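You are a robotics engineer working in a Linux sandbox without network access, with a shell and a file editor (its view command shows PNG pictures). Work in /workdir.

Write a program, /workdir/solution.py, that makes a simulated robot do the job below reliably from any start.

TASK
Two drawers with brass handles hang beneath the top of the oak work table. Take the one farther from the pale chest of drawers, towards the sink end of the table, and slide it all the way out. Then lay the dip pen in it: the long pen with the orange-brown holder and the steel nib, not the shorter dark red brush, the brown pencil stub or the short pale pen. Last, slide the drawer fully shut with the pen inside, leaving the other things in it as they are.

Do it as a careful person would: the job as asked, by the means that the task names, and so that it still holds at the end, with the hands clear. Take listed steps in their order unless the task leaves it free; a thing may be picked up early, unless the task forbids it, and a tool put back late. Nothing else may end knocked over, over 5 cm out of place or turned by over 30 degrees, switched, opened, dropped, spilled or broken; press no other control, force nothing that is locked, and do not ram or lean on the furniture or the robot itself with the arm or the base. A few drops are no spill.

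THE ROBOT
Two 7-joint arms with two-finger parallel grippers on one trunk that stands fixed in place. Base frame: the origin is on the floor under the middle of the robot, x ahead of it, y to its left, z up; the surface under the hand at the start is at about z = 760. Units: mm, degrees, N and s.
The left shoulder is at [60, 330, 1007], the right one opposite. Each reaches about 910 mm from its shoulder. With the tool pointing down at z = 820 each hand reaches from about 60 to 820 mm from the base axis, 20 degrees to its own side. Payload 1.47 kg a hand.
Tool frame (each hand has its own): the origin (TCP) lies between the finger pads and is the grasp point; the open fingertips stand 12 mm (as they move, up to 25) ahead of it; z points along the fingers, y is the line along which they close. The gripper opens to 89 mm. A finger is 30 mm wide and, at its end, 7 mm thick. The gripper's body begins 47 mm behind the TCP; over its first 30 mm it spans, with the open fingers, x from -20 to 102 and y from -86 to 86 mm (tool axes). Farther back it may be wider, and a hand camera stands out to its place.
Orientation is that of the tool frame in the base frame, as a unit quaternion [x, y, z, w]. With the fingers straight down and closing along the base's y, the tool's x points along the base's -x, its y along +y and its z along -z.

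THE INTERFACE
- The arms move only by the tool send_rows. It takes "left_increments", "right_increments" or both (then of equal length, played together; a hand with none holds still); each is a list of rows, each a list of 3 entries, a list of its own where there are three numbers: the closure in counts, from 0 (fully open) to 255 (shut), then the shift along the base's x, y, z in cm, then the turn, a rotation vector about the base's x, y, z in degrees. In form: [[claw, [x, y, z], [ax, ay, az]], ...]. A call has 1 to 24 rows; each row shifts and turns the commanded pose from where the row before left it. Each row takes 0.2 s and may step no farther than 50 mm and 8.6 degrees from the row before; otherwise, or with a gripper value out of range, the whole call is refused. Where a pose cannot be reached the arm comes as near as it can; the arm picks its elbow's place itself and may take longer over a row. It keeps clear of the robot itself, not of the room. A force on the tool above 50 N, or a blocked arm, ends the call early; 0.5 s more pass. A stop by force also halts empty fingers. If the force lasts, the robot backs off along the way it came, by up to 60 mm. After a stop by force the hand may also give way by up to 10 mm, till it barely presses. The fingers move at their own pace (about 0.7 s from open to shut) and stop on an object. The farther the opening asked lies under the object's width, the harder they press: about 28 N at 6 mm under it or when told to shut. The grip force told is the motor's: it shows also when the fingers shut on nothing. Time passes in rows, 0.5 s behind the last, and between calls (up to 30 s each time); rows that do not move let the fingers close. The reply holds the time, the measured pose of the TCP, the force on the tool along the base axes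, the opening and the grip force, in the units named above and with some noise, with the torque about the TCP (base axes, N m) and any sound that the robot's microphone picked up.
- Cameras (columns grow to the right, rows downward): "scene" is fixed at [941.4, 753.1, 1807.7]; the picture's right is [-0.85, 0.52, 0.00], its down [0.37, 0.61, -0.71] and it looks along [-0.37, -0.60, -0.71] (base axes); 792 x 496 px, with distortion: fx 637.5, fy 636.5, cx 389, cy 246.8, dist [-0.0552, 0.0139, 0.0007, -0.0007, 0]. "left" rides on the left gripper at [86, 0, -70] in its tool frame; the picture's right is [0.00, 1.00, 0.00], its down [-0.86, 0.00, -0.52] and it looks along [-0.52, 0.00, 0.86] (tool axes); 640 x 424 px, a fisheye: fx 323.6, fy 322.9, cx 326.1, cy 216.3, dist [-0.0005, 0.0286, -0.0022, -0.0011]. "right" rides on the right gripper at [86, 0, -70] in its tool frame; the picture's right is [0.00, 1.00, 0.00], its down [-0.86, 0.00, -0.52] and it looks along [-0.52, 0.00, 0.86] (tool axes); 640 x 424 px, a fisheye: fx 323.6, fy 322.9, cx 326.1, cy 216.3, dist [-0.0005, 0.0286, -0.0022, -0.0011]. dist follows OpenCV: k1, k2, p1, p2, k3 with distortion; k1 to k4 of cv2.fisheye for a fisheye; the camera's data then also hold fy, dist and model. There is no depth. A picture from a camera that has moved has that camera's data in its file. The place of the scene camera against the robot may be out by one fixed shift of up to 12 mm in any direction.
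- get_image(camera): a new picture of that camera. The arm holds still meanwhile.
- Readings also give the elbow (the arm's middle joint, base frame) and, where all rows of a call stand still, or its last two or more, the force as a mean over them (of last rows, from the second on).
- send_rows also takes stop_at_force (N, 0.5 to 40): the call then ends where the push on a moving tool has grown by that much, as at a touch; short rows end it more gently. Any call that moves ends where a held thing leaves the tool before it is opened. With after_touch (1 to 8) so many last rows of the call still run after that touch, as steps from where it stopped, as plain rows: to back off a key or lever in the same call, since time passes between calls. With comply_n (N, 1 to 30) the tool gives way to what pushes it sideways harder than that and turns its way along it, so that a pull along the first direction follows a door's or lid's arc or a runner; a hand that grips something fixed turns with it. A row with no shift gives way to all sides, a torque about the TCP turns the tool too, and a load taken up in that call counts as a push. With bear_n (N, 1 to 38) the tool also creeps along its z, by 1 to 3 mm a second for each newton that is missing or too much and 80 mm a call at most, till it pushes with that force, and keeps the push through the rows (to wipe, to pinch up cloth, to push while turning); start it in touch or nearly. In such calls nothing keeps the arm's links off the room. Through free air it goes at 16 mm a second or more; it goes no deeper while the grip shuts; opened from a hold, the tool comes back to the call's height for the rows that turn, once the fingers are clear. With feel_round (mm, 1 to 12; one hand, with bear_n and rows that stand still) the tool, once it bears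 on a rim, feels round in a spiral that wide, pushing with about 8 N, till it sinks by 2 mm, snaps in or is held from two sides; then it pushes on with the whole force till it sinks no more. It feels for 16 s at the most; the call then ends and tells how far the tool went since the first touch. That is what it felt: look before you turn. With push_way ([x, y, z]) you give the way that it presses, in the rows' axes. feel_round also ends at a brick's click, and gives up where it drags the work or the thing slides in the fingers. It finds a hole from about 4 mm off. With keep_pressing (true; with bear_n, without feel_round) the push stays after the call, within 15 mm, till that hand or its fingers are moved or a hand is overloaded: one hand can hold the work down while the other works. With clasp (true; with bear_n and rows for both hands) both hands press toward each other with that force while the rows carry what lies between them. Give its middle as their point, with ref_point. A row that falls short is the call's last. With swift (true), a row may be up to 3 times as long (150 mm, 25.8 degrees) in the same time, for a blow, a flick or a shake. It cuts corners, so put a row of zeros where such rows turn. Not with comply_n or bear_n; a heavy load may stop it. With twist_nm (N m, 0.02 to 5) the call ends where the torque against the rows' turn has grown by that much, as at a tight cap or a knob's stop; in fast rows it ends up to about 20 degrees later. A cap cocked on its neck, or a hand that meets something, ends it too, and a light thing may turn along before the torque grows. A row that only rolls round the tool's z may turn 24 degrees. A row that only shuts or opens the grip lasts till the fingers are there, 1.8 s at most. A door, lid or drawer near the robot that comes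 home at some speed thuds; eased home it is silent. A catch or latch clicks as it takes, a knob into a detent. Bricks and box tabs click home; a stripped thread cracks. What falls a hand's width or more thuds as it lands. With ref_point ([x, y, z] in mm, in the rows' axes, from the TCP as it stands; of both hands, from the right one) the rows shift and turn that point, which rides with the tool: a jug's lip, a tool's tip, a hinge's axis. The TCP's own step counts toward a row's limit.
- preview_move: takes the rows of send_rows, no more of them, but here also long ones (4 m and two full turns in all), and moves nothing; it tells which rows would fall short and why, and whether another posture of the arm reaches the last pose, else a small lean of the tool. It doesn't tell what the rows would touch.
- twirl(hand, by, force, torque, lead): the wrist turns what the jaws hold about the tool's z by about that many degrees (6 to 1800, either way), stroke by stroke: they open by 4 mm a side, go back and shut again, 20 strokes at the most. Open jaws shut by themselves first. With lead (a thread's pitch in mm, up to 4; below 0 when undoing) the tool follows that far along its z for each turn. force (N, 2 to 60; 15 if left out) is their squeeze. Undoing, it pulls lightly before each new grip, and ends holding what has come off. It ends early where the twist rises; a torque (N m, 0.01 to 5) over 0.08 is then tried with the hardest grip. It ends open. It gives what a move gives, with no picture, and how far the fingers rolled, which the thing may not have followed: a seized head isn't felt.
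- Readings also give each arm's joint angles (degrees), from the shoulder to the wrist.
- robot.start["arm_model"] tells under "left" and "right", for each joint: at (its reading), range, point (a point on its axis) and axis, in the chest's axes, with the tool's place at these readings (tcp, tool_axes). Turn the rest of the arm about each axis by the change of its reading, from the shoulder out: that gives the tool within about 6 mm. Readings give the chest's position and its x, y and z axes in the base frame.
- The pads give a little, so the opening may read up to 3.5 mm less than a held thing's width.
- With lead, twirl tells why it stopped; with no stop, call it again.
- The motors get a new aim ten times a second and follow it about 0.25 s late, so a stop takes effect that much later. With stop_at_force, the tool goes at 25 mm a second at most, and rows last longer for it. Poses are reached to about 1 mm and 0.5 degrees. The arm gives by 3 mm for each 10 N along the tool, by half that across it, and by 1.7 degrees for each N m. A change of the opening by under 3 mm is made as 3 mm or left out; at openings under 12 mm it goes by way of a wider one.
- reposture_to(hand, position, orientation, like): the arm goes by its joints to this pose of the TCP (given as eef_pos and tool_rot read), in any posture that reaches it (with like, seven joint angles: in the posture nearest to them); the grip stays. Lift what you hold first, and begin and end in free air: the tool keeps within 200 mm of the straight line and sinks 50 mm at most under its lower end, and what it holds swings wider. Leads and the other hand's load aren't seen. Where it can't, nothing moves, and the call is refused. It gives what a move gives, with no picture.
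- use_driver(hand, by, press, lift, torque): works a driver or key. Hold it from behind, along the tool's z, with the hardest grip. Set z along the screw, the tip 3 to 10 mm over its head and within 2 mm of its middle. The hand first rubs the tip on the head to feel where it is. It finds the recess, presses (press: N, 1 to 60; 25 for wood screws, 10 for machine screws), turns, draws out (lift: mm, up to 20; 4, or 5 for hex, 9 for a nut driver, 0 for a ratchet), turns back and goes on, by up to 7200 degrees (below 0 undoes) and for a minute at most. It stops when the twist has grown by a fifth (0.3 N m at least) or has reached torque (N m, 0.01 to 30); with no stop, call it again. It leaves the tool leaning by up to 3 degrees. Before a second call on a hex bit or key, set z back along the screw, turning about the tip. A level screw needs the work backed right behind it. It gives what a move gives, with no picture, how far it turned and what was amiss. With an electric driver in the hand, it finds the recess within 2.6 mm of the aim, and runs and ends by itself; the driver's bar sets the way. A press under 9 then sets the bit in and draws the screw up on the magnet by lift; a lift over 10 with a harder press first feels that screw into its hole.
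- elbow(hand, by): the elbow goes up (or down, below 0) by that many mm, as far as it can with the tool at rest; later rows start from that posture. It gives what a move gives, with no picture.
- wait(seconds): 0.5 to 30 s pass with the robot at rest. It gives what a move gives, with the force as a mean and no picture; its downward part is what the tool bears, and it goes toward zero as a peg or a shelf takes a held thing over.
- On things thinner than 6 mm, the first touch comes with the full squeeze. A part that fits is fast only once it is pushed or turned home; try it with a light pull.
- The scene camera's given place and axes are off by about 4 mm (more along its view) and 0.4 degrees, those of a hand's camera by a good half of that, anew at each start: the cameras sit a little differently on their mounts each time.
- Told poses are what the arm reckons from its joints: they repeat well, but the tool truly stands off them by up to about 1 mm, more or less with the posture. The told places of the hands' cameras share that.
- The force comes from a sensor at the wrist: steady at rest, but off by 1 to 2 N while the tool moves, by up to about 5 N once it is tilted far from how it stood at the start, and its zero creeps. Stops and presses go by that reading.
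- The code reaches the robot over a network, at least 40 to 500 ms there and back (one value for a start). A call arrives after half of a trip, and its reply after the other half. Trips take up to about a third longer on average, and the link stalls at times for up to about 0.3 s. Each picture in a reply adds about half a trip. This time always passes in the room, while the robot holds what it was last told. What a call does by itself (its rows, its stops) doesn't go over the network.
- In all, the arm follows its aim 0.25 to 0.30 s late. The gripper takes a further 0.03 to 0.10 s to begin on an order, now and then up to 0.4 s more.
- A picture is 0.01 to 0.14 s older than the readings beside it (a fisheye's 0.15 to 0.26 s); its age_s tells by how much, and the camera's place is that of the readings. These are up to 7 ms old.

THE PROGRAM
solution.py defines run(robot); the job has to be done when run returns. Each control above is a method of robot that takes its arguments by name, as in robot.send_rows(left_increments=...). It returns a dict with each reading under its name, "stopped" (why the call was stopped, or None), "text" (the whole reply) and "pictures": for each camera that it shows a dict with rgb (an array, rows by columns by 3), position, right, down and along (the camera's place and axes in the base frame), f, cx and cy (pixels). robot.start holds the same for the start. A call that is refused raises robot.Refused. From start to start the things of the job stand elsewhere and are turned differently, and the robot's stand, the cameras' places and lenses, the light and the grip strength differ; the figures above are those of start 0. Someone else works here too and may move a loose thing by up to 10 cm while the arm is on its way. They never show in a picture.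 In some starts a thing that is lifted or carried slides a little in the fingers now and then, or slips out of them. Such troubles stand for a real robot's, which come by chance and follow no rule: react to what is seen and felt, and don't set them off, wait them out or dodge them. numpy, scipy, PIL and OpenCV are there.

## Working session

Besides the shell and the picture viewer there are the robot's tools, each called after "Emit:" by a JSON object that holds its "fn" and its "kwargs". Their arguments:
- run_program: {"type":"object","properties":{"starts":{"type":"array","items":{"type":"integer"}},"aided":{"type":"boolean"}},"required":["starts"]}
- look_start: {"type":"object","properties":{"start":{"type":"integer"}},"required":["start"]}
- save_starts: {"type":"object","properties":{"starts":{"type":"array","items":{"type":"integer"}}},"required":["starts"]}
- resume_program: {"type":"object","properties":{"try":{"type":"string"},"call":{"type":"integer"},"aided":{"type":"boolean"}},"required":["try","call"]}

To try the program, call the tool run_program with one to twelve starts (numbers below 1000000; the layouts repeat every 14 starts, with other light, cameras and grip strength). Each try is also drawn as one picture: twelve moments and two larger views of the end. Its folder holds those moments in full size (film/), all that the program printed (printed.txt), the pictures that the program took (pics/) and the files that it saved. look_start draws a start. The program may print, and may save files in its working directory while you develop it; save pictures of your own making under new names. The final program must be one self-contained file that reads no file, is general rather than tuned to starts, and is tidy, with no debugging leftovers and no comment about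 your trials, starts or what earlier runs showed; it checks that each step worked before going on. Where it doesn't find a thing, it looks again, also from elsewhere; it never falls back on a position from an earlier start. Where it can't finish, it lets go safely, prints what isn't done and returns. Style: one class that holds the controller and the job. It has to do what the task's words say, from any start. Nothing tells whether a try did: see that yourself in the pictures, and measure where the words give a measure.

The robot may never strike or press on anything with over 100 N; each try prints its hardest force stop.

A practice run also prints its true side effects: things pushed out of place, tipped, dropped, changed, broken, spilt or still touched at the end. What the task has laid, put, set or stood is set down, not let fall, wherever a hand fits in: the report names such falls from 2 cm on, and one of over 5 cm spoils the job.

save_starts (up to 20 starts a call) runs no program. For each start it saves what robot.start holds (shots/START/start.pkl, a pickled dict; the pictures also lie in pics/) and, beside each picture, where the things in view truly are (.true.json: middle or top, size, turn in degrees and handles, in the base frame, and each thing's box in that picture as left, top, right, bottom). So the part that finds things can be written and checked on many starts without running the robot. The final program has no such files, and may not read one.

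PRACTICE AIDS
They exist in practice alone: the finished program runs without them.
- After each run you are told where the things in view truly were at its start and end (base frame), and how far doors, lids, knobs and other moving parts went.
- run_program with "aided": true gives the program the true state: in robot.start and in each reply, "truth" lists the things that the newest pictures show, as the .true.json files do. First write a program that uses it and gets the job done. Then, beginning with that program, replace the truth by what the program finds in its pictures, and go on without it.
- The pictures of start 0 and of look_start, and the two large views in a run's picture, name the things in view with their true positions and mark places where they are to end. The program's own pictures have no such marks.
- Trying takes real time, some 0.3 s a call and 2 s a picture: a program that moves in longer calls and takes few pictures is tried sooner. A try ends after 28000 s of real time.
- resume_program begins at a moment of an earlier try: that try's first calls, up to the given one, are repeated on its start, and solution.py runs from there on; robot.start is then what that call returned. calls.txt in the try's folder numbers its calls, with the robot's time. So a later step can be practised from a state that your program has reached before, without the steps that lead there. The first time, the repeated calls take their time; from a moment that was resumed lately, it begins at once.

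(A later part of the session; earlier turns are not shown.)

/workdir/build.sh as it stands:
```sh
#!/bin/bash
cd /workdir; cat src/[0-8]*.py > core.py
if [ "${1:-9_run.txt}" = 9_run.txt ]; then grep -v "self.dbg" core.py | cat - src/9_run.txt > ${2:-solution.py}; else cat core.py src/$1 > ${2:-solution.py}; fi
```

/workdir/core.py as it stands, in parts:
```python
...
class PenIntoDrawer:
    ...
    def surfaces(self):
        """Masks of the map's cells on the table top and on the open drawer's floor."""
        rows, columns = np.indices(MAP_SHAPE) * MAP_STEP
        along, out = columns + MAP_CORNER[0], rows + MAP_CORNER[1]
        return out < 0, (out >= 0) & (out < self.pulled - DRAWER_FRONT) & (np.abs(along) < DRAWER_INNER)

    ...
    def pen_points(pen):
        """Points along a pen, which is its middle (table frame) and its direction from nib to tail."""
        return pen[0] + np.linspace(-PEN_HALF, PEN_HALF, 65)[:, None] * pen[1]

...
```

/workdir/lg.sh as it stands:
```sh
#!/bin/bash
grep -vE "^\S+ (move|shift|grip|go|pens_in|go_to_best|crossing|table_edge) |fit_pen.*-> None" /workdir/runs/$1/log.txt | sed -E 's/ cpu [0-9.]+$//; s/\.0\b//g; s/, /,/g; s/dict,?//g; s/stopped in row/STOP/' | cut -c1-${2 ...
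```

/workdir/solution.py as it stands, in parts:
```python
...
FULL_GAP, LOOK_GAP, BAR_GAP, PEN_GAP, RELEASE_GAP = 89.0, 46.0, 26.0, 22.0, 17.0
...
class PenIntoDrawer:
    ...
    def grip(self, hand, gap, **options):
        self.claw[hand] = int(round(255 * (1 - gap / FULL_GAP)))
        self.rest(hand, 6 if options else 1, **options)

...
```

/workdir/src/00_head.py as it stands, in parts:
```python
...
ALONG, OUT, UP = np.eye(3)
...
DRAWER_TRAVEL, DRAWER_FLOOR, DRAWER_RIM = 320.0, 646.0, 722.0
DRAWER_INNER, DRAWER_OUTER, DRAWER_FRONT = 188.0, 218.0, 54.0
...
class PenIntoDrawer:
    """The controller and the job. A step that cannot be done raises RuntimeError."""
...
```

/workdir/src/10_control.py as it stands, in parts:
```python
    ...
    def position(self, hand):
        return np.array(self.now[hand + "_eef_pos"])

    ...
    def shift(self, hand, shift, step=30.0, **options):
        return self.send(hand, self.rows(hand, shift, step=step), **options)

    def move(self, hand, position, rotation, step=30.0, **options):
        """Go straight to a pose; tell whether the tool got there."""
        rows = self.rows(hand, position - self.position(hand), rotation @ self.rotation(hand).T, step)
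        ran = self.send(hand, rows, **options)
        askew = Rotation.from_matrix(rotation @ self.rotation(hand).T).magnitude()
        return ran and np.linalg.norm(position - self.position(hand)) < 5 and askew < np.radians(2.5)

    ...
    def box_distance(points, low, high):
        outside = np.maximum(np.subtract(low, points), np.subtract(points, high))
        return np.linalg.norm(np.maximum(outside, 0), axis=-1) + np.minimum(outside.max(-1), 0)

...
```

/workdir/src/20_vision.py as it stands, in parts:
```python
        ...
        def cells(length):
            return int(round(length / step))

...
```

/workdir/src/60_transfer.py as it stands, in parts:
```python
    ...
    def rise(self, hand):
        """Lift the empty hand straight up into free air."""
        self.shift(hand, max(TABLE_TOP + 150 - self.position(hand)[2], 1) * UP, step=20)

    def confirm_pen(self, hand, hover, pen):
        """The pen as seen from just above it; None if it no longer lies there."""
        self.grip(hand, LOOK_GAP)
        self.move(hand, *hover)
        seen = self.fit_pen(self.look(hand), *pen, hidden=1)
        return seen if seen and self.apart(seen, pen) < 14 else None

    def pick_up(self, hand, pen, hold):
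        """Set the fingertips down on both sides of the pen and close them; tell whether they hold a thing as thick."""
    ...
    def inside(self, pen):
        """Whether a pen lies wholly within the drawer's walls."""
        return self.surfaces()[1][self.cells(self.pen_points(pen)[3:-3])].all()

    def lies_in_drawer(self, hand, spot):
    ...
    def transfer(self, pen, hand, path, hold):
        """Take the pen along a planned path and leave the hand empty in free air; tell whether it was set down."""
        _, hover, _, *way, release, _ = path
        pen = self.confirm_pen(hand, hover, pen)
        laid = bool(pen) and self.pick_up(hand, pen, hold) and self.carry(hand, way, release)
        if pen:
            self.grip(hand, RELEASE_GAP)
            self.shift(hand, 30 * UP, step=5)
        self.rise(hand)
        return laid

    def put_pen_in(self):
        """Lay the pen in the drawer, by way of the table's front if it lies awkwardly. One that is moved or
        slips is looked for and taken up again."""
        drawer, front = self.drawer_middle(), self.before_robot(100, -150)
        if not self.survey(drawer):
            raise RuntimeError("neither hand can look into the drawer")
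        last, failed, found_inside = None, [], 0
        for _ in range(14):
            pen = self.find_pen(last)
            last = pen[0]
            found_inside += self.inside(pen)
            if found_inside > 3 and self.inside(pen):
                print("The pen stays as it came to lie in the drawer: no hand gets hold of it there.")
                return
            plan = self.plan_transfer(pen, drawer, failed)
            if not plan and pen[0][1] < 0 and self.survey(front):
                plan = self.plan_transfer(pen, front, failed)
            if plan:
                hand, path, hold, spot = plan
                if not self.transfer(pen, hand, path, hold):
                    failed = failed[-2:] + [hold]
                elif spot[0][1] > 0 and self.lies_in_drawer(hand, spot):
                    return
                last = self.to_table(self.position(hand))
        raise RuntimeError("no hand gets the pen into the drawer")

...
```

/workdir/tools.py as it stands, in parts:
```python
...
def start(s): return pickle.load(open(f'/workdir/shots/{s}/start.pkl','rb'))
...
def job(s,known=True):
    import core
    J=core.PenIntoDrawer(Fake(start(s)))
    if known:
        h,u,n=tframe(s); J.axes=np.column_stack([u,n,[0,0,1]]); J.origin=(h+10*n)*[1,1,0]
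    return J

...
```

```bash
cd /workdir && for s in 10 7 12; do echo == $s; ./lg.sh 017_start$s 130 | grep -vE "fit_pen|measure_bar|take_bar|slide|set_down" | sed -n '/DROP/,$p' | head -24; done
```

```text
== 10
DROP 0.34750000000008185
234.7 chart ((),[-122,18.4,646])  -> None 
234.7 find_pen ([-122,18.4,909.3])  -> ([-100,20.1,649.5],[1,0.04,0]) 
234.7 plan_transfer (([-100,20.1,649.5],[1,0.04,0]),(0,133.5),(([-10,-0,21.5],arr)))  -> None 
279.3 chart ((),[-100,20.1,646])  -> None 
279.3 find_pen ([-100,20.1,649.5])  -> ([-99.1,21.4,649.5],[1,0.04,0]) 
279.3 plan_transfer (([-99.1,21.4,649.5],[1,0.04,0]),(0,133.5),(([-10,-0,21.5],arr)))  -> None 
319.1 chart ((),[-99.1,21.4,646])  -> None 
319.1 find_pen ([-99.1,21.4,649.5])  -> ([-100.1,23.8,649.5],[1,0.06,0]) 
319.1 plan_transfer (([-100.1,23.8,649.5],[1,0.06,0]),(0,133.5),(([-10,-0,21.5],arr)))  -> None 
358.8 chart ((),[-100.1,23.8,646])  -> None 
358.8 find_pen ([-100.1,23.8,649.5])  -> ([-103.1,24.6,649.5],[1,0.04,0]) 
358.8 plan_transfer (([-103.1,24.6,649.5],[1,0.04,0]),(0,133.5),(([-10,-0,21.5],arr)))  -> None 
405.2 chart ((),[-103.1,24.6,646])  -> None 
405.2 find_pen ([-103.1,24.6,649.5])  -> ([-99.4,21.4,649.5],[1,0.03,0]) 
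478.2 work_drawer (0)  -> left ORIGIN [750.1,32.4,0] [-0.7125  0.7017  0.    ] [757.2,25.4,679.8] 0 
== 7
DROP 0.5500000000000682
279.7 chart ((),[-9.9,53.5,646])  -> None 
279.7 find_pen ([-9.9,53.5,909.1])  -> ([-11.9,46.5,649.5],[-1,0,0]) 
279.7 plan_transfer (([-11.9,46.5,649.5],[-1,0,0]),(0,132.6),(([10,-0,21.5],arr),([-10,-0,21.5],arr)))  -> None 
330.3 chart ((),[-11.9,46.5,646])  -> None 
330.3 find_pen ([-11.9,46.5,649.5])  -> ([-17,49.4,649.5],[-1,-0.01,0]) 
330.3 plan_transfer (([-17,49.4,649.5],[-1,-0.01,0]),(0,132.6),(([10,-0,21.5],arr),([-10,-0,21.5],arr)))  -> None 
370.1 chart ((),[-17,49.4,646])  -> None 
370.1 find_pen ([-17,49.4,649.5])  -> ([-4.5,46.8,649.5],[-1,0.01,0]) 
370.1 plan_transfer (([-4.5,46.8,649.5],[-1,0.01,0]),(0,132.6),(([10,-0,21.5],arr),([-10,-0,21.5],arr)))  -> None 
411 chart ((),[-4.5,46.8,646])  -> None 
411 find_pen ([-4.5,46.8,649.5])  -> ([-15.5,48.5,649.5],[-1,0,0]) 
483.2 work_drawer (0)  -> left ORIGIN [675.9,-108,0] [-0.7056  0.7086  0.    ] [683,-115.1,678.6] 0 
== 12
DROP 0.6699999999999591
207.4 chart ((),[-49.6,81.1,646])  -> None 
207.4 find_pen ([-49.6,81.1,909.3])  -> ([-55.8,42.2,649.5],[0.86,-0.51,0]) 
207.4 plan_transfer (([-55.8,42.2,649.5],[0.86,-0.51,0]),(0,133.9),(([10,-0,21.5],arr)))  -> None 
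246.6 chart ((),[-55.8,42.2,646])  -> None 
246.6 find_pen ([-55.8,42.2,649.5])  -> ([-55.2,42.2,649.5],[0.86,-0.51,0]) 
246.6 plan_transfer (([-55.2,42.2,649.5],[0.86,-0.51,0]),(0,133.9),(([10,-0,21.5],arr)))  -> None 
294.9 chart ((),[-55.2,42.2,646])  -> None 
294.9 find_pen ([-55.2,42.2,649.5])  -> ([-57.4,43.3,649.5],[0.86,-0.51,0]) 
294.9 plan_transfer (([-57.4,43.3,649.5],[0.86,-0.51,0]),(0,133.9),(([10,-0,21.5],arr)))  -> None 
337.1 chart ((),[-57.4,43.3,646])  -> None 
337.1 find_pen ([-57.4,43.3,649.5])  -> ([-55.5,38,649.5],[0.87,-0.5,0]) 
337.1 plan_transfer (([-55.5,38,649.5],[0.87,-0.5,0]),(0,133.9),(([10,-0,21.5],arr)))  -> None 
391.7 chart ((),[-55.5,38,646])  -> None 
391.7 find_pen ([-55.5,38,649.5])  -> ([-56.3,43.2,649.5],[0.86,-0.52,0]) 
391.7 plan_transfer (([-56.3,43.2,649.5],[0.86,-0.52,0]),(0,133.9),(([10,-0,21.5],arr)))  -> None 
431.1 chart ((),[-56.3,43.2,646])  -> None 
431.1 find_pen ([-56.3,43.2,649.5])  -> ([-55.4,40,649.5],[0.86,-0.51,0]) 
431.1 plan_transfer (([-55.4,40,649.5],[0.86,-0.51,0]),(0,133.9),(([10,-0,21.5],arr)))  -> None 
464.1 chart ((),[-55.4,40,646])  -> None 
464.1 find_pen ([-55.4,40,649.5])  -> ([-55.4,42.7,649.5],[0.86,-0.52,0]) 
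464.1 plan_transfer (([-55.4,42.7,649.5],[0.86,-0.52,0]),(0,133.9),(([10,-0,21.5],arr)))  -> None 
503.8 chart ((),[-55.4,42.7,646])  -> None 
503.8 find_pen ([-55.4,42.7,649.5])  -> ([-57.2,41.8,649.5],[0.86,-0.51,0]) 
```

```bash
cd /workdir && python3 - <<'E'
def sub(f,a,b):
    f='src/'+f; s=open(f).read(); assert s.count(a)==1,(f,a,s.count(a)); open(f,'w').write(s.replace(a,b))
f='60_transfer.py'
sub(f,'''        """Whether a pen lies wholly within the drawer's walls."""
        return self.surfaces()[1][self.cells(self.pen_points(pen)[3:-3])].all()
''','''        """Whether a pen lies wholly within the drawer's walls, which go on under the table top."""
        low, high = [-DRAWER_INNER, -np.inf, DRAWER_FLOOR], [DRAWER_INNER, self.pulled - DRAWER_FRONT, DRAWER_RIM]
        return self.box_distance(self.pen_points(pen), low, high).max() < 15
''')
sub(f,'found_inside > 3 and','found_inside > 2 and')
E
cp src/9_log.txt src/9_fail.txt && cat >> src/9_fail.txt <<'E'

_slide=PenIntoDrawer.slide
def slide(self,hand,distance,effort):
    if (self.robot.start['left_eef_pos'][0]*7.3)%1<0.4:
        self.shift(hand,60*self.axes[:,1],step=5,comply_n=6); raise RuntimeError('harness')
    return _slide(self,hand,distance,effort)
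def carry(self,hand,way,release):
    self.shift(hand,(way[0][0]-self.position(hand))*UP,step=8)
    self.move(hand,*way[1],step=20); raise RuntimeError('harness')
PenIntoDrawer.carry=carry; PenIntoDrawer.slide=slide
E
./build.sh 9_fail.txt; python3 - <<'E'
from tools import *
J=job(0); J.pulled=320.
for m,d in (([-55,42,649.5],[.86,-.51,0]),([-55,-142,763.5],[1,0,0]),([-120,130,649.5],[1,0,0]),([-100,130,649.5],[1,0,0]),([0,200,649.5],[0,1,0])): print(J.inside((np.array(m),np.array(d))))
E
```

```text
True
False
False
True
False
```

Emit:
{"fn": "run_program", "kwargs": {"starts": [0,1]}}

```text
start 0: the program ran to its end; ended at 56 s after 39 calls; force stops 0; side effects: none; picture: runs/018_start0/film.png
truly, at the start (base frame, mm): pen drawer middle [906.0, -128.0, 665.0], slid to 0.0 (shut 0.0, open 320.0); dip pen middle [588.0, -512.0, 764.0], turned -116.0 degrees; brown pencil stub middle [470.0, -470.0, 762.0], turned -135.0 degrees; fine red brush middle [513.0, -513.0, 761.0], turned -135.0 degrees; natural sponge middle [849.0, -459.0, 779.0]; slant palette middle [784.0, -525.0, 772.0], turned -135.0 degrees; cut glass dish middle [851.0, -458.0, 774.0], turned -135.0 degrees; wooden cover middle [782.0, -526.0, 763.0], turned -135.0 degrees; gamboge lump middle [782.0, -542.0, 776.0], turned -135.0 degrees; watercolour block middle [931.0, -245.0, 765.0], turned -132.0 degrees; right ribbon tab middle [738.0, -574.0, 763.0], turned to -1.0 degrees (shut 0.0, open 50.0); gilt ink stick middle [727.0, -580.0, 764.0], turned -135.0 degrees; brass hook middle [833.0, -565.0, 812.0], turned to -0.0 degrees (shut 0.0, open 80.0); brass drawer pull middle [836.0, -557.0, 779.0], turned to 0.0 degrees (shut 0.0, open 85.0); slate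 inkstone middle [612.0, -661.0, 770.0], turned -135.0 degrees; quill pen middle [379.0, -604.0, 763.0], turned -135.0 degrees
truly, at the end (base frame, mm): pen drawer middle [866.0, -88.0, 665.0], slid to 57.1 (shut 0.0, open 320.0); dip pen middle [588.0, -512.0, 764.0], turned -116.0 degrees; quill pen middle [379.0, -604.0, 763.0], turned -135.0 degrees; brown pencil stub middle [470.0, -470.0, 762.0], turned -135.0 degrees; fine red brush middle [513.0, -513.0, 761.0], turned -135.0 degrees; trial card middle [446.0, -707.0, 761.0], turned -139.0 degrees; mop brush middle [1064.0, -46.0, 765.0], turned 43.0 degrees; slate inkstone middle [612.0, -661.0, 770.0], turned -135.0 degrees; watercolour block middle [931.0, -245.0, 765.0], turned -132.0 degrees; supply drawer middle [412.0, -624.0, 665.0], slid to 0.0 (shut 0.0, open 320.0); green round brush middle [1083.0, -73.0, 764.0], turned 45.0 degrees; embosser lever middle [288.0, -938.0, 969.0], turned to -0.0 degrees (shut 0.0, open 50.0); soapstone seal middle [573.0, -799.0, 794.0], turned -127.0 degrees
truly, parts that move: pen drawer slides from 0 (shut) to 320 (open) mm: 0 at the start, 0 to 57.1 on the way, 57.1 at the end; right ribbon tab turns from 0 (shut) to 50 (open) degrees: -1 at the start, -1 to -1 on the way, -1 at the end; brass hook turns from 0 (shut) to 80 (open) degrees: -0 at the start, -0 to -0 on the way, -0 at the end; brass drawer pull turns from 0 (shut) to 85 (open) degrees: 0 at the start, 0 to 0 on the way, 0 at the end; supply drawer slides from 0 (shut) to 320 (open) mm: 0 at the start, 0 to 0 on the way, 0 at the end; embosser lever turns from 0 (shut) to 50 (open) degrees: -0 at the start, -0 to -0 on the way, -0 at the end
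Not done: opening the drawer, laying the pen in it, shutting the drawer (harness).

start 1: the program ran to its end; ended at 266 s after 120 calls; force stops 0; side effects: none; picture: runs/018_start1/film.png
truly, at the start (base frame, mm): pen drawer middle [906.0, -128.0, 665.0], slid to 0.0 (shut 0.0, open 320.0); dip pen middle [675.0, -459.0, 764.0], turned 52.0 degrees; brown pencil stub middle [470.0, -470.0, 762.0], turned -135.0 degrees; fine red brush middle [513.0, -513.0, 761.0], turned -135.0 degrees
truly, at the end (base frame, mm): pen drawer middle [680.0, 98.0, 665.0], slid to 320.0 (shut 0.0, open 320.0); dip pen middle [606.0, -326.0, 764.0], turned 52.0 degrees; pen drawer inside top [668.0, 110.0, 646.0], turned -135.0 degrees; brown pencil stub middle [470.0, -470.0, 762.0], turned -135.0 degrees; fine red brush middle [513.0, -513.0, 761.0], turned -135.0 degrees; slant palette middle [784.0, -525.0, 772.0], turned -135.0 degrees; wooden cover middle [782.0, -526.0, 763.0], turned -135.0 degrees; natural sponge middle [849.0, -459.0, 779.0]; gamboge lump middle [782.0, -542.0, 776.0], turned -135.0 degrees; cut glass dish middle [851.0, -458.0, 774.0], turned -135.0 degrees; left ribbon tab middle [832.0, -485.0, 765.0], turned to -0.0 degrees (shut 0.0, open 50.0); gilt ink stick middle [727.0, -580.0, 764.0], turned -135.0 degrees; brass hook middle [833.0, -565.0, 812.0], turned to -0.0 degrees (shut 0.0, open 80.0); brass drawer pull middle [836.0, -557.0, 779.0], turned to 0.0 degrees (shut 0.0, open 85.0); slate inkstone middle [612.0, -661.0, 770.0], turned -135.0 degrees; watercolour block middle [931.0, -245.0, 765.0], turned -132.0 degrees
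truly, parts that move: pen drawer slides from 0 (shut) to 320 (open) mm: 0 at the start, 0 to 320 on the way, 320 at the end; supply drawer slides from 0 (shut) to 320 (open) mm: 0 at the start, 0 to 0 on the way, 0 at the end; embosser lever turns from 0 (shut) to 50 (open) degrees: -0 at the start, -0 to -0 on the way, -0 at the end; bulldog clip jaw turns from 0 (shut) to 32 (open) degrees: -0 at the start, -0 to -0 on the way, -0 at the end; bulldog clip jaw turns from 0 (shut) to 32 (open) degrees: -0 at the start, -0 to -0 on the way, -0 at the end; bulldog clip jaw turns from 0 (shut) to 32 (open) degrees: -0 at the start, -0 to -0 on the way, -0 at the end; brass hook turns from 0 (shut) to 80 (open) degrees: -0 at the start, -0 to -0 on the way, -0 at the end; brass drawer pull turns from 0 (shut) to 85 (open) degrees: 0 at the start, 0 to 0 on the way, 0 at the end
Not done: laying the pen in it, shutting the drawer (harness).
```

```bash
cd /workdir && python3 - <<'E'
def sub(f,a,b):
    f='src/'+f; s=open(f).read(); assert s.count(a)==1,(f,a,s.count(a)); open(f,'w').write(s.replace(a,b))
f='60_transfer.py'
sub(f,'''tell whether it was set down."""
        _, hover, _, *way, release, _ = path
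        pen = self.confirm_pen(hand, hover, pen)
        laid = bool(pen) and self.pick_up(hand, pen, hold) and self.carry(hand, way, release)
        if pen:
            self.grip(hand, RELEASE_GAP)
            self.shift(hand, 30 * UP, step=5)
        self.rise(hand)
        return laid
''','''tell what went amiss, if anything."""
        _, hover, _, *way, release, _ = path
        pen, amiss = self.confirm_pen(hand, hover, pen), None
        if not pen:
            amiss = "is not seen from close by"
        elif not self.pick_up(hand, pen, hold):
            amiss = "is not between the fingers"
        elif not self.carry(hand, way, release):
            amiss = "has slipped from the fingers"
        if pen:
            self.grip(hand, RELEASE_GAP)
            self.shift(hand, 30 * UP, step=5)
        self.rise(hand)
        return amiss
''')
sub(f,'''                if not self.transfer(pen, hand, path, hold):
                    failed''','''                amiss = self.transfer(pen, hand, path, hold)
                if amiss:
                    print(f"The pen {amiss}; looking for it again.")
                    failed''')
E
./build.sh; awk 'length>120' solution.py; grep -nE "dbg|pickle|open\(|truth|start [0-9]" solution.py; sed -n '/# -* the job/,$p' solution.py; cp solution.py final_a.py
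```

```text
    # ------------------------------------------------------------------ the job

    def open_drawer(self):
        self.find_table()
        self.find_handle()
        self.work_drawer(DRAWER_TRAVEL)

    def transfer(self, pen, hand, path, hold):
        """Take the pen along a planned path and leave the hand empty in free air; tell what went amiss, if anything."""
        _, hover, _, *way, release, _ = path
        pen, amiss = self.confirm_pen(hand, hover, pen), None
        if not pen:
            amiss = "is not seen from close by"
        elif not self.pick_up(hand, pen, hold):
            amiss = "is not between the fingers"
        elif not self.carry(hand, way, release):
            amiss = "has slipped from the fingers"
        if pen:
            self.grip(hand, RELEASE_GAP)
            self.shift(hand, 30 * UP, step=5)
        self.rise(hand)
        return amiss

    def put_pen_in(self):
        """Lay the pen in the drawer, by way of the table's front if it lies awkwardly. One that is moved or
        slips is looked for and taken up again."""
        drawer, front = self.drawer_middle(), self.before_robot(100, -150)
        if not self.survey(drawer):
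            raise RuntimeError("neither hand can look into the drawer")
        last, failed, found_inside = None, [], 0
        for _ in range(14):
            pen = self.find_pen(last)
            last = pen[0]
            found_inside += self.inside(pen)
            if found_inside > 2 and self.inside(pen):
                print("The pen stays as it came to lie in the drawer: no hand gets hold of it there.")
                return
            plan = self.plan_transfer(pen, drawer, failed)
            if not plan and pen[0][1] < 0 and self.survey(front):
                plan = self.plan_transfer(pen, front, failed)
            if plan:
                hand, path, hold, spot = plan
                amiss = self.transfer(pen, hand, path, hold)
                if amiss:
                    print(f"The pen {amiss}; looking for it again.")
                    failed = failed[-2:] + [hold]
                elif spot[0][1] > 0 and self.lies_in_drawer(hand, spot):
                    return
                last = self.to_table(self.position(hand))
        raise RuntimeError("no hand gets the pen into the drawer")

    def shut_drawer(self):
        self.park(self.work_drawer(0))

    def let_go(self):
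        """Set down or release whatever a hand holds, and draw it back."""
        for hand in HANDS:
            if self.claw[hand] == 255 and self.rotation(hand)[2, 2] < -0.5:
                place = self.to_table(self.position(hand))
                self.set_down(hand, self.to_base([place[0], place[1], self.level_at(place) + FINGERTIP]))
                self.grip(hand, RELEASE_GAP)
                self.rise(hand)
            elif self.claw[hand] == 255:
                self.leave_bar(hand)

    def do_job(self):
        steps = {"opening the drawer": self.open_drawer, "laying the pen in it": self.put_pen_in,
                 "shutting the drawer": self.shut_drawer}
        for index, step in enumerate(steps.values()):
            try:
                step()
            except (RuntimeError, self.robot.Refused) as trouble:
                print(f"Not done: {', '.join(list(steps)[index:])} ({trouble}).")
                self.let_go()
                return
        print("Done: the pen lies in the shut drawer.")


def run(robot):
    PenIntoDrawer(robot).do_job()
```

Emit:
{"fn": "run_program", "kwargs": {"starts": [100,101,102,103,104,105,106]}}

```text
start 100: the program ran to its end; ended at 1667 s after 717 calls; force stops 0; side effects: none; picture: runs/019_start100/film.png
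truly, at the start (base frame, mm): pen drawer middle [906.0, -128.0, 665.0], slid to 0.0 (shut 0.0, open 320.0); dip pen middle [674.0, -428.0, 764.0], turned -45.0 degrees; brown pencil stub middle [470.0, -470.0, 762.0], turned -135.0 degrees; fine red brush middle [513.0, -513.0, 761.0], turned -135.0 degrees; slant palette middle [784.0, -525.0, 772.0], turned -135.0 degrees; natural sponge middle [849.0, -459.0, 779.0]; wooden cover middle [782.0, -526.0, 763.0], turned -135.0 degrees; gamboge lump middle [782.0, -542.0, 776.0], turned -135.0 degrees; cut glass dish middle [851.0, -458.0, 774.0], turned -135.0 degrees; gilt ink stick middle [727.0, -580.0, 764.0], turned -135.0 degrees; quill pen middle [379.0, -604.0, 763.0], turned -135.0 degrees; brass hook middle [833.0, -565.0, 812.0], turned to -0.0 degrees (shut 0.0, open 80.0)
truly, at the end (base frame, mm): pen drawer middle [680.0, 98.0, 665.0], slid to 319.8 (shut 0.0, open 320.0); dip pen middle [599.0, -322.0, 764.0], turned 45.0 degrees; pen drawer inside top [668.0, 110.0, 646.0], turned -135.0 degrees; brown pencil stub middle [470.0, -470.0, 762.0], turned -135.0 degrees; fine red brush middle [513.0, -513.0, 761.0], turned -135.0 degrees; natural sponge middle [849.0, -459.0, 779.0]; slant palette middle [784.0, -525.0, 772.0], turned -135.0 degrees; cut glass dish middle [851.0, -458.0, 774.0], turned -135.0 degrees; wooden cover middle [782.0, -526.0, 763.0], turned -135.0 degrees; left ribbon tab middle [832.0, -485.0, 765.0], turned to -0.0 degrees (shut 0.0, open 50.0); gamboge lump middle [782.0, -542.0, 776.0], turned -135.0 degrees; gilt ink stick middle [727.0, -580.0, 764.0], turned -135.0 degrees; watercolour block middle [931.0, -245.0, 765.0], turned -132.0 degrees; brass hook middle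 [833.0, -565.0, 812.0], turned to -0.0 degrees (shut 0.0, open 80.0); brass drawer pull middle [836.0, -557.0, 779.0], turned to 0.0 degrees (shut 0.0, open 85.0); slate inkstone middle [612.0, -661.0, 770.0], turned -135.0 degrees
truly, parts that move: pen drawer slides from 0 (shut) to 320 (open) mm: 0 at the start, 0 to 319.9 on the way, 319.8 at the end; brass hook turns from 0 (shut) to 80 (open) degrees: -0 at the start, -0 to -0 on the way, -0 at the end; supply drawer slides from 0 (shut) to 320 (open) mm: 0 at the start, 0 to 0 on the way, 0 at the end; embosser lever turns from 0 (shut) to 50 (open) degrees: -0 at the start, -0 to -0 on the way, -0 at the end; bulldog clip jaw turns from 0 (shut) to 32 (open) degrees: -0 at the start, -0 to -0 on the way, -0 at the end; bulldog clip jaw turns from 0 (shut) to 32 (open) degrees: -0 at the start, -0 to -0 on the way, -0 at the end; bulldog clip jaw turns from 0 (shut) to 32 (open) degrees: -0 at the start, -0 to -0 on the way, -0 at the end; colour box lid turns from 0 (shut) to 100 (open) degrees: -0 at the start, -0 to -0 on the way, -0 at the end
The pen is not between the fingers; looking for it again.
The pen is not seen from close by; looking for it again.
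Not done: laying the pen in it, shutting the drawer (no hand gets the pen into the drawer).

start 101: the program ran to its end; ended at 276 s after 144 calls; force stops 0; side effects: none; picture: runs/019_start101/film.png
truly, at the start (base frame, mm): pen drawer middle [836.0, -341.0, 665.0], slid to 0.0 (shut 0.0, open 320.0); dip pen middle [641.0, -665.0, 764.0], turned -172.0 degrees; brown pencil stub middle [400.0, -682.0, 762.0], turned -135.0 degrees; fine red brush middle [442.0, -725.0, 761.0], turned -135.0 degrees
truly, at the end (base frame, mm): pen drawer middle [836.0, -341.0, 665.0], slid to -0.0 (shut 0.0, open 320.0); brown pencil stub middle [400.0, -682.0, 762.0], turned -135.0 degrees; fine red brush middle [442.0, -725.0, 761.0], turned -135.0 degrees; quill pen middle [308.0, -817.0, 763.0], turned -135.0 degrees
truly, parts that move: pen drawer slides from 0 (shut) to 320 (open) mm: 0 at the start, 0 to 320 on the way, -0 at the end; bulldog clip jaw turns from 0 (shut) to 32 (open) degrees: -0 at the start, -0 to -0 on the way, -0 at the end; bulldog clip jaw turns from 0 (shut) to 32 (open) degrees: -0 at the start, -0 to -0 on the way, -0 at the end; bulldog clip jaw turns from 0 (shut) to 32 (open) degrees: -0 at the start, -0 to -0 on the way, -0 at the end; colour box lid turns from 0 (shut) to 100 (open) degrees: -0 at the start, -0 to -0 on the way, -0 at the end; colour box drawer slides from 0 (shut) to 110 (open) mm: 0 at the start, 0 to 0 on the way, 0 at the end; left ribbon tab turns from 0 (shut) to 50 (open) degrees: -0 at the start, -0 to -0 on the way, -0 at the end; brass hook turns from 0 (shut) to 80 (open) degrees: -0 at the start, -0 to -0 on the way, -0 at the end
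Done: the pen lies in the shut drawer.

start 102: the program ran to its end; ended at 1188 s after 494 calls; force stops 0; side effects: none; picture: runs/019_start102/film.png
truly, at the start (base frame, mm): pen drawer middle [906.0, -128.0, 665.0], slid to 0.0 (shut 0.0, open 320.0); dip pen middle [731.0, -646.0, 764.0], turned 130.0 degrees; brown pencil stub middle [470.0, -470.0, 762.0], turned -135.0 degrees; fine red brush middle [513.0, -513.0, 761.0], turned -135.0 degrees; quill pen middle [379.0, -604.0, 763.0], turned -135.0 degrees; slant palette middle [784.0, -525.0, 772.0], turned -135.0 degrees; wooden cover middle [782.0, -526.0, 763.0], turned -135.0 degrees; gilt ink stick middle [727.0, -580.0, 764.0], turned -135.0 degrees; natural sponge middle [849.0, -459.0, 779.0]; gamboge lump middle [782.0, -542.0, 776.0], turned -135.0 degrees
truly, at the end (base frame, mm): pen drawer middle [680.0, 98.0, 665.0], slid to 319.8 (shut 0.0, open 320.0); dip pen middle [657.0, -629.0, 764.0], turned 128.0 degrees; pen drawer inside top [668.0, 110.0, 646.0], turned -135.0 degrees; slant palette middle [784.0, -525.0, 772.0], turned -135.0 degrees; gamboge lump middle [782.0, -542.0, 776.0], turned -135.0 degrees; wooden cover middle [782.0, -526.0, 763.0], turned -135.0 degrees; natural sponge middle [849.0, -459.0, 779.0]; right ribbon tab middle [738.0, -574.0, 763.0], turned to -1.0 degrees (shut 0.0, open 50.0); gilt ink stick middle [727.0, -580.0, 764.0], turned -135.0 degrees; cut glass dish middle [851.0, -458.0, 774.0], turned -135.0 degrees; brass hook middle [833.0, -565.0, 812.0], turned to -0.0 degrees (shut 0.0, open 80.0); fine red brush middle [513.0, -513.0, 761.0], turned -135.0 degrees; brown pencil stub middle [470.0, -470.0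, 762.0], turned -135.0 degrees; brass drawer pull middle [836.0, -557.0, 779.0], turned to 0.0 degrees (shut 0.0, open 85.0); slate inkstone middle [612.0, -661.0, 770.0], turned -135.0 degrees; colour box lid middle [893.0, -615.0, 832.0], turned to -0.0 degrees (shut 0.0, open 100.0)
truly, parts that move: pen drawer slides from 0 (shut) to 320 (open) mm: 0 at the start, 0 to 320 on the way, 319.8 at the end; supply drawer slides from 0 (shut) to 320 (open) mm: 0 at the start, 0 to 0 on the way, 0 at the end; embosser lever turns from 0 (shut) to 50 (open) degrees: -0 at the start, -0 to -0 on the way, -0 at the end; bulldog clip jaw turns from 0 (shut) to 32 (open) degrees: -0 at the start, -0 to -0 on the way, -0 at the end; bulldog clip jaw turns from 0 (shut) to 32 (open) degrees: -0 at the start, -0 to -0 on the way, -0 at the end; bulldog clip jaw turns from 0 (shut) to 32 (open) degrees: -0 at the start, -0 to -0 on the way, -0 at the end; bulldog clip jaw turns from 0 (shut) to 32 (open) degrees: -0 at the start, -0 to -0 on the way, -0 at the end; colour box lid turns from 0 (shut) to 100 (open) degrees: -0 at the start, -0 to -0 on the way, -0 at the end
The pen is not between the fingers; looking for it again.
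The pen is not between the fingers; looking for it again.
The pen is not between the fingers; looking for it again.
The pen is not seen from close by; looking for it again.
Not done: laying the pen in it, shutting the drawer (no hand gets the pen into the drawer).

start 103: the program ran to its end; ended at 367 s after 159 calls; force stops 0; side effects: none; picture: runs/019_start103/film.png
truly, at the start (base frame, mm): pen drawer middle [836.0, -199.0, 665.0], slid to 0.0 (shut 0.0, open 320.0); dip pen middle [662.0, -533.0, 764.0], turned -136.0 degrees; brown pencil stub middle [400.0, -541.0, 762.0], turned -135.0 degrees; fine red brush middle [442.0, -583.0, 761.0], turned -135.0 degrees
truly, at the end (base frame, mm): pen drawer middle [836.0, -199.0, 665.0], slid to -0.0 (shut 0.0, open 320.0); brown pencil stub middle [400.0, -541.0, 762.0], turned -135.0 degrees; fine red brush middle [442.0, -583.0, 761.0], turned -135.0 degrees; quill pen middle [308.0, -675.0, 763.0], turned -135.0 degrees; slate inkstone middle [541.0, -732.0, 770.0], turned -135.0 degrees; trial card middle [375.0, -778.0, 761.0], turned -139.0 degrees; gilt ink stick middle [656.0, -651.0, 764.0], turned -135.0 degrees; right ribbon tab middle [668.0, -645.0, 763.0], turned to -1.0 degrees (shut 0.0, open 50.0)
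truly, parts that move: pen drawer slides from 0 (shut) to 320 (open) mm: 0 at the start, 0 to 320 on the way, -0 at the end; bulldog clip jaw turns from 0 (shut) to 32 (open) degrees: -0 at the start, -0 to -0 on the way, -0 at the end; bulldog clip jaw turns from 0 (shut) to 32 (open) degrees: -0 at the start, -0 to -0 on the way, -0 at the end; bulldog clip jaw turns from 0 (shut) to 32 (open) degrees: -0 at the start, -0 to -0 on the way, -0 at the end; bulldog clip jaw turns from 0 (shut) to 32 (open) degrees: -0 at the start, -0 to -0 on the way, -0 at the end; colour box lid turns from 0 (shut) to 100 (open) degrees: -0 at the start, -0 to -0 on the way, -0 at the end; colour box drawer slides from 0 (shut) to 110 (open) mm: 0 at the start, 0 to 0 on the way, 0 at the end; brass hook turns from 0 (shut) to 80 (open) degrees: -0 at the start, -0 to -0 on the way, -0 at the end
The pen is not between the fingers; looking for it again.
Done: the pen lies in the shut drawer.

start 104: the program ran to its end; ended at 371 s after 179 calls; force stops 0; side effects: none; picture: runs/019_start104/film.png
truly, at the start (base frame, mm): pen drawer middle [942.0, -164.0, 665.0], slid to 0.0 (shut 0.0, open 320.0); dip pen middle [756.0, -486.0, 764.0], turned 20.0 degrees; brown pencil stub middle [506.0, -505.0, 762.0], turned -135.0 degrees; fine red brush middle [548.0, -548.0, 761.0], turned -135.0 degrees; slant palette middle [820.0, -561.0, 772.0], turned -135.0 degrees; quill pen middle [414.0, -640.0, 763.0], turned -135.0 degrees; natural sponge middle [884.0, -494.0, 779.0]; wooden cover middle [818.0, -562.0, 763.0], turned -135.0 degrees
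truly, at the end (base frame, mm): pen drawer middle [942.0, -164.0, 665.0], slid to 0.0 (shut 0.0, open 320.0); brown pencil stub middle [506.0, -505.0, 762.0], turned -135.0 degrees; quill pen middle [414.0, -640.0, 763.0], turned -135.0 degrees; fine red brush middle [548.0, -548.0, 761.0], turned -135.0 degrees; trial card middle [481.0, -742.0, 761.0], turned -139.0 degrees; supply drawer middle [447.0, -659.0, 665.0], slid to 0.0 (shut 0.0, open 320.0); slate inkstone middle [647.0, -696.0, 770.0], turned -135.0 degrees
truly, parts that move: pen drawer slides from 0 (shut) to 320 (open) mm: 0 at the start, 0 to 320 on the way, 0 at the end; supply drawer slides from 0 (shut) to 320 (open) mm: 0 at the start, 0 to 0 on the way, 0 at the end; bulldog clip jaw turns from 0 (shut) to 32 (open) degrees: -0 at the start, -0 to -0 on the way, -0 at the end; bulldog clip jaw turns from 0 (shut) to 32 (open) degrees: -0 at the start, -0 to -0 on the way, -0 at the end; bulldog clip jaw turns from 0 (shut) to 32 (open) degrees: -0 at the start, -0 to -0 on the way, -0 at the end; brass hook turns from 0 (shut) to 80 (open) degrees: -0 at the start, -0 to -0 on the way, -0 at the end; colour box lid turns from 0 (shut) to 100 (open) degrees: -0 at the start, -0 to -0 on the way, -0 at the end; colour box drawer slides from 0 (shut) to 110 (open) mm: 0 at the start, 0 to 0 on the way, 0 at the end
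Done: the pen lies in the shut drawer.

start 105: the program ran to its end; ended at 331 s after 145 calls; force stops 0; side effects: none; picture: runs/019_start105/film.png
truly, at the start (base frame, mm): pen drawer middle [836.0, -270.0, 665.0], slid to 0.0 (shut 0.0, open 320.0); dip pen middle [633.0, -645.0, 764.0], turned -126.0 degrees; brown pencil stub middle [400.0, -611.0, 762.0], turned -135.0 degrees
truly, at the end (base frame, mm): pen drawer middle [836.0, -270.0, 665.0], slid to -0.0 (shut 0.0, open 320.0); brown pencil stub middle [400.0, -611.0, 762.0], turned -135.0 degrees; fine red brush middle [442.0, -654.0, 761.0], turned -135.0 degrees; quill pen middle [308.0, -746.0, 763.0], turned -135.0 degrees
truly, parts that move: pen drawer slides from 0 (shut) to 320 (open) mm: 0 at the start, 0 to 319.7 on the way, -0 at the end; bulldog clip jaw turns from 0 (shut) to 32 (open) degrees: -0 at the start, -0 to -0 on the way, -0 at the end; bulldog clip jaw turns from 0 (shut) to 32 (open) degrees: -0 at the start, -0 to -0 on the way, -0 at the end; bulldog clip jaw turns from 0 (shut) to 32 (open) degrees: -0 at the start, -0 to -0 on the way, -0 at the end; colour box lid turns from 0 (shut) to 100 (open) degrees: -0 at the start, -0 to -0 on the way, -0 at the end; colour box drawer slides from 0 (shut) to 110 (open) mm: 0 at the start, 0 to 0 on the way, 0 at the end; left ribbon tab turns from 0 (shut) to 50 (open) degrees: -0 at the start, -0 to -0 on the way, -0 at the end; brass hook turns from 0 (shut) to 80 (open) degrees: -0 at the start, -0 to -0 on the way, -0 at the end
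Done: the pen lies in the shut drawer.

start 106: the program ran to its end; ended at 354 s after 174 calls; force stops 0; side effects: none; picture: runs/019_start106/film.png
truly, at the start (base frame, mm): pen drawer middle [550.0, -732.0, 665.0], slid to 0.0 (shut 0.0, open 320.0); dip pen middle [234.0, -771.0, 764.0], turned -101.0 degrees; fine red brush middle [0.0, -725.0, 761.0], turned 180.0 degrees; brown pencil stub middle [0.0, -665.0, 762.0], turned 180.0 degrees; slant palette middle [182.0, -926.0, 772.0], turned 180.0 degrees; wooden cover middle [180.0, -925.0, 763.0], turned 180.0 degrees; gamboge lump middle [170.0, -936.0, 776.0], turned 180.0 degrees; natural sponge middle [275.0, -925.0, 779.0]; cut glass dish middle [277.0, -925.0, 774.0], turned 180.0 degrees; gilt ink stick middle [103.0, -924.0, 764.0], turned 180.0 degrees; right ribbon tab middle [116.0, -928.0, 763.0], turned to -1.0 degrees (shut 0.0, open 50.0); brass hook middle [188.0, -989.0, 812.0], turned to -0.0 degrees (shut 0.0, open 80.0); brass drawer pull middle [197.0, -985.0, 779.0], turned to 0.0 degrees (shut 0.0, open 85.0); slate inkstone middle [-35.0, -900.0, 770.0], turned 180.0 degrees; colour box lid middle [196.0, -1066.0, 832.0], turned to -0.0 degrees (shut 0.0, open 100.0); watercolour block middle [485.0, -832.0, 765.0], turned -177.0 degrees
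truly, at the end (base frame, mm): pen drawer middle [550.0, -732.0, 665.0], slid to -0.0 (shut 0.0, open 320.0)
truly, parts that move: pen drawer slides from 0 (shut) to 320 (open) mm: 0 at the start, 0 to 320 on the way, -0 at the end; right ribbon tab turns from 0 (shut) to 50 (open) degrees: -1 at the start, -1 to -1 on the way, -1 at the end; brass hook turns from 0 (shut) to 80 (open) degrees: -0 at the start, -0 to -0 on the way, -0 at the end; brass drawer pull turns from 0 (shut) to 85 (open) degrees: 0 at the start, 0 to 0 on the way, 0 at the end; colour box lid turns from 0 (shut) to 100 (open) degrees: -0 at the start, -0 to -0 on the way, -0 at the end; bulldog clip jaw turns from 0 (shut) to 32 (open) degrees: -0 at the start, -0 to -0 on the way, -0 at the end; bulldog clip jaw turns from 0 (shut) to 32 (open) degrees: -0 at the start, -0 to -0 on the way, -0 at the end; bulldog clip jaw turns from 0 (shut) to 32 (open) degrees: -0 at the start, -0 to -0 on the way, -0 at the end
The pen is not between the fingers; looking for it again.
Done: the pen lies in the shut drawer.
```

```bash
cd /workdir; ls; wc -l src/*; cat build.sh; ls runs | tail -20
```

```text
base_probe.py
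build.sh
cands.py
core.py
drawer_fp.py
extra.json
feat.py
final_a.py
fit_test.py
kin.py
lg.sh
map_test.py
maps.py
pics
plan_stat.py
plan_test.py
rule.py
runs
shots
sm.sh
solution.py
src
src_bak_010
start0
tab.py
tools.py
   60 src/00_head.py
  241 src/10_control.py
  224 src/20_vision.py
  101 src/30_drawer.py
  128 src/40_map.py
  128 src/50_pen.py
  247 src/60_transfer.py
   54 src/9_collect.txt
   53 src/9_drop.txt
   47 src/9_fail.txt
   28 src/9_grip.txt
    7 src/9_grip2.txt
   37 src/9_log.txt
    4 src/9_run.txt
   46 src/9_stage.txt
 1405 total
#!/bin/bash
cd /workdir; cat src/[0-8]*.py > core.py
if [ "${1:-9_run.txt}" = 9_run.txt ]; then grep -v "self.dbg" core.py | cat - src/9_run.txt > ${2:-solution.py}; else cat core.py src/$1 > ${2:-solution.py}; fi
011_start18
011_start19
012_start9
013_start9
014_start9
015_start19
016_start17
016_start18
017_start10
017_start12
017_start7
018_start0
018_start1
019_start100
019_start101
019_start102
019_start103
019_start104
019_start105
019_start106
```

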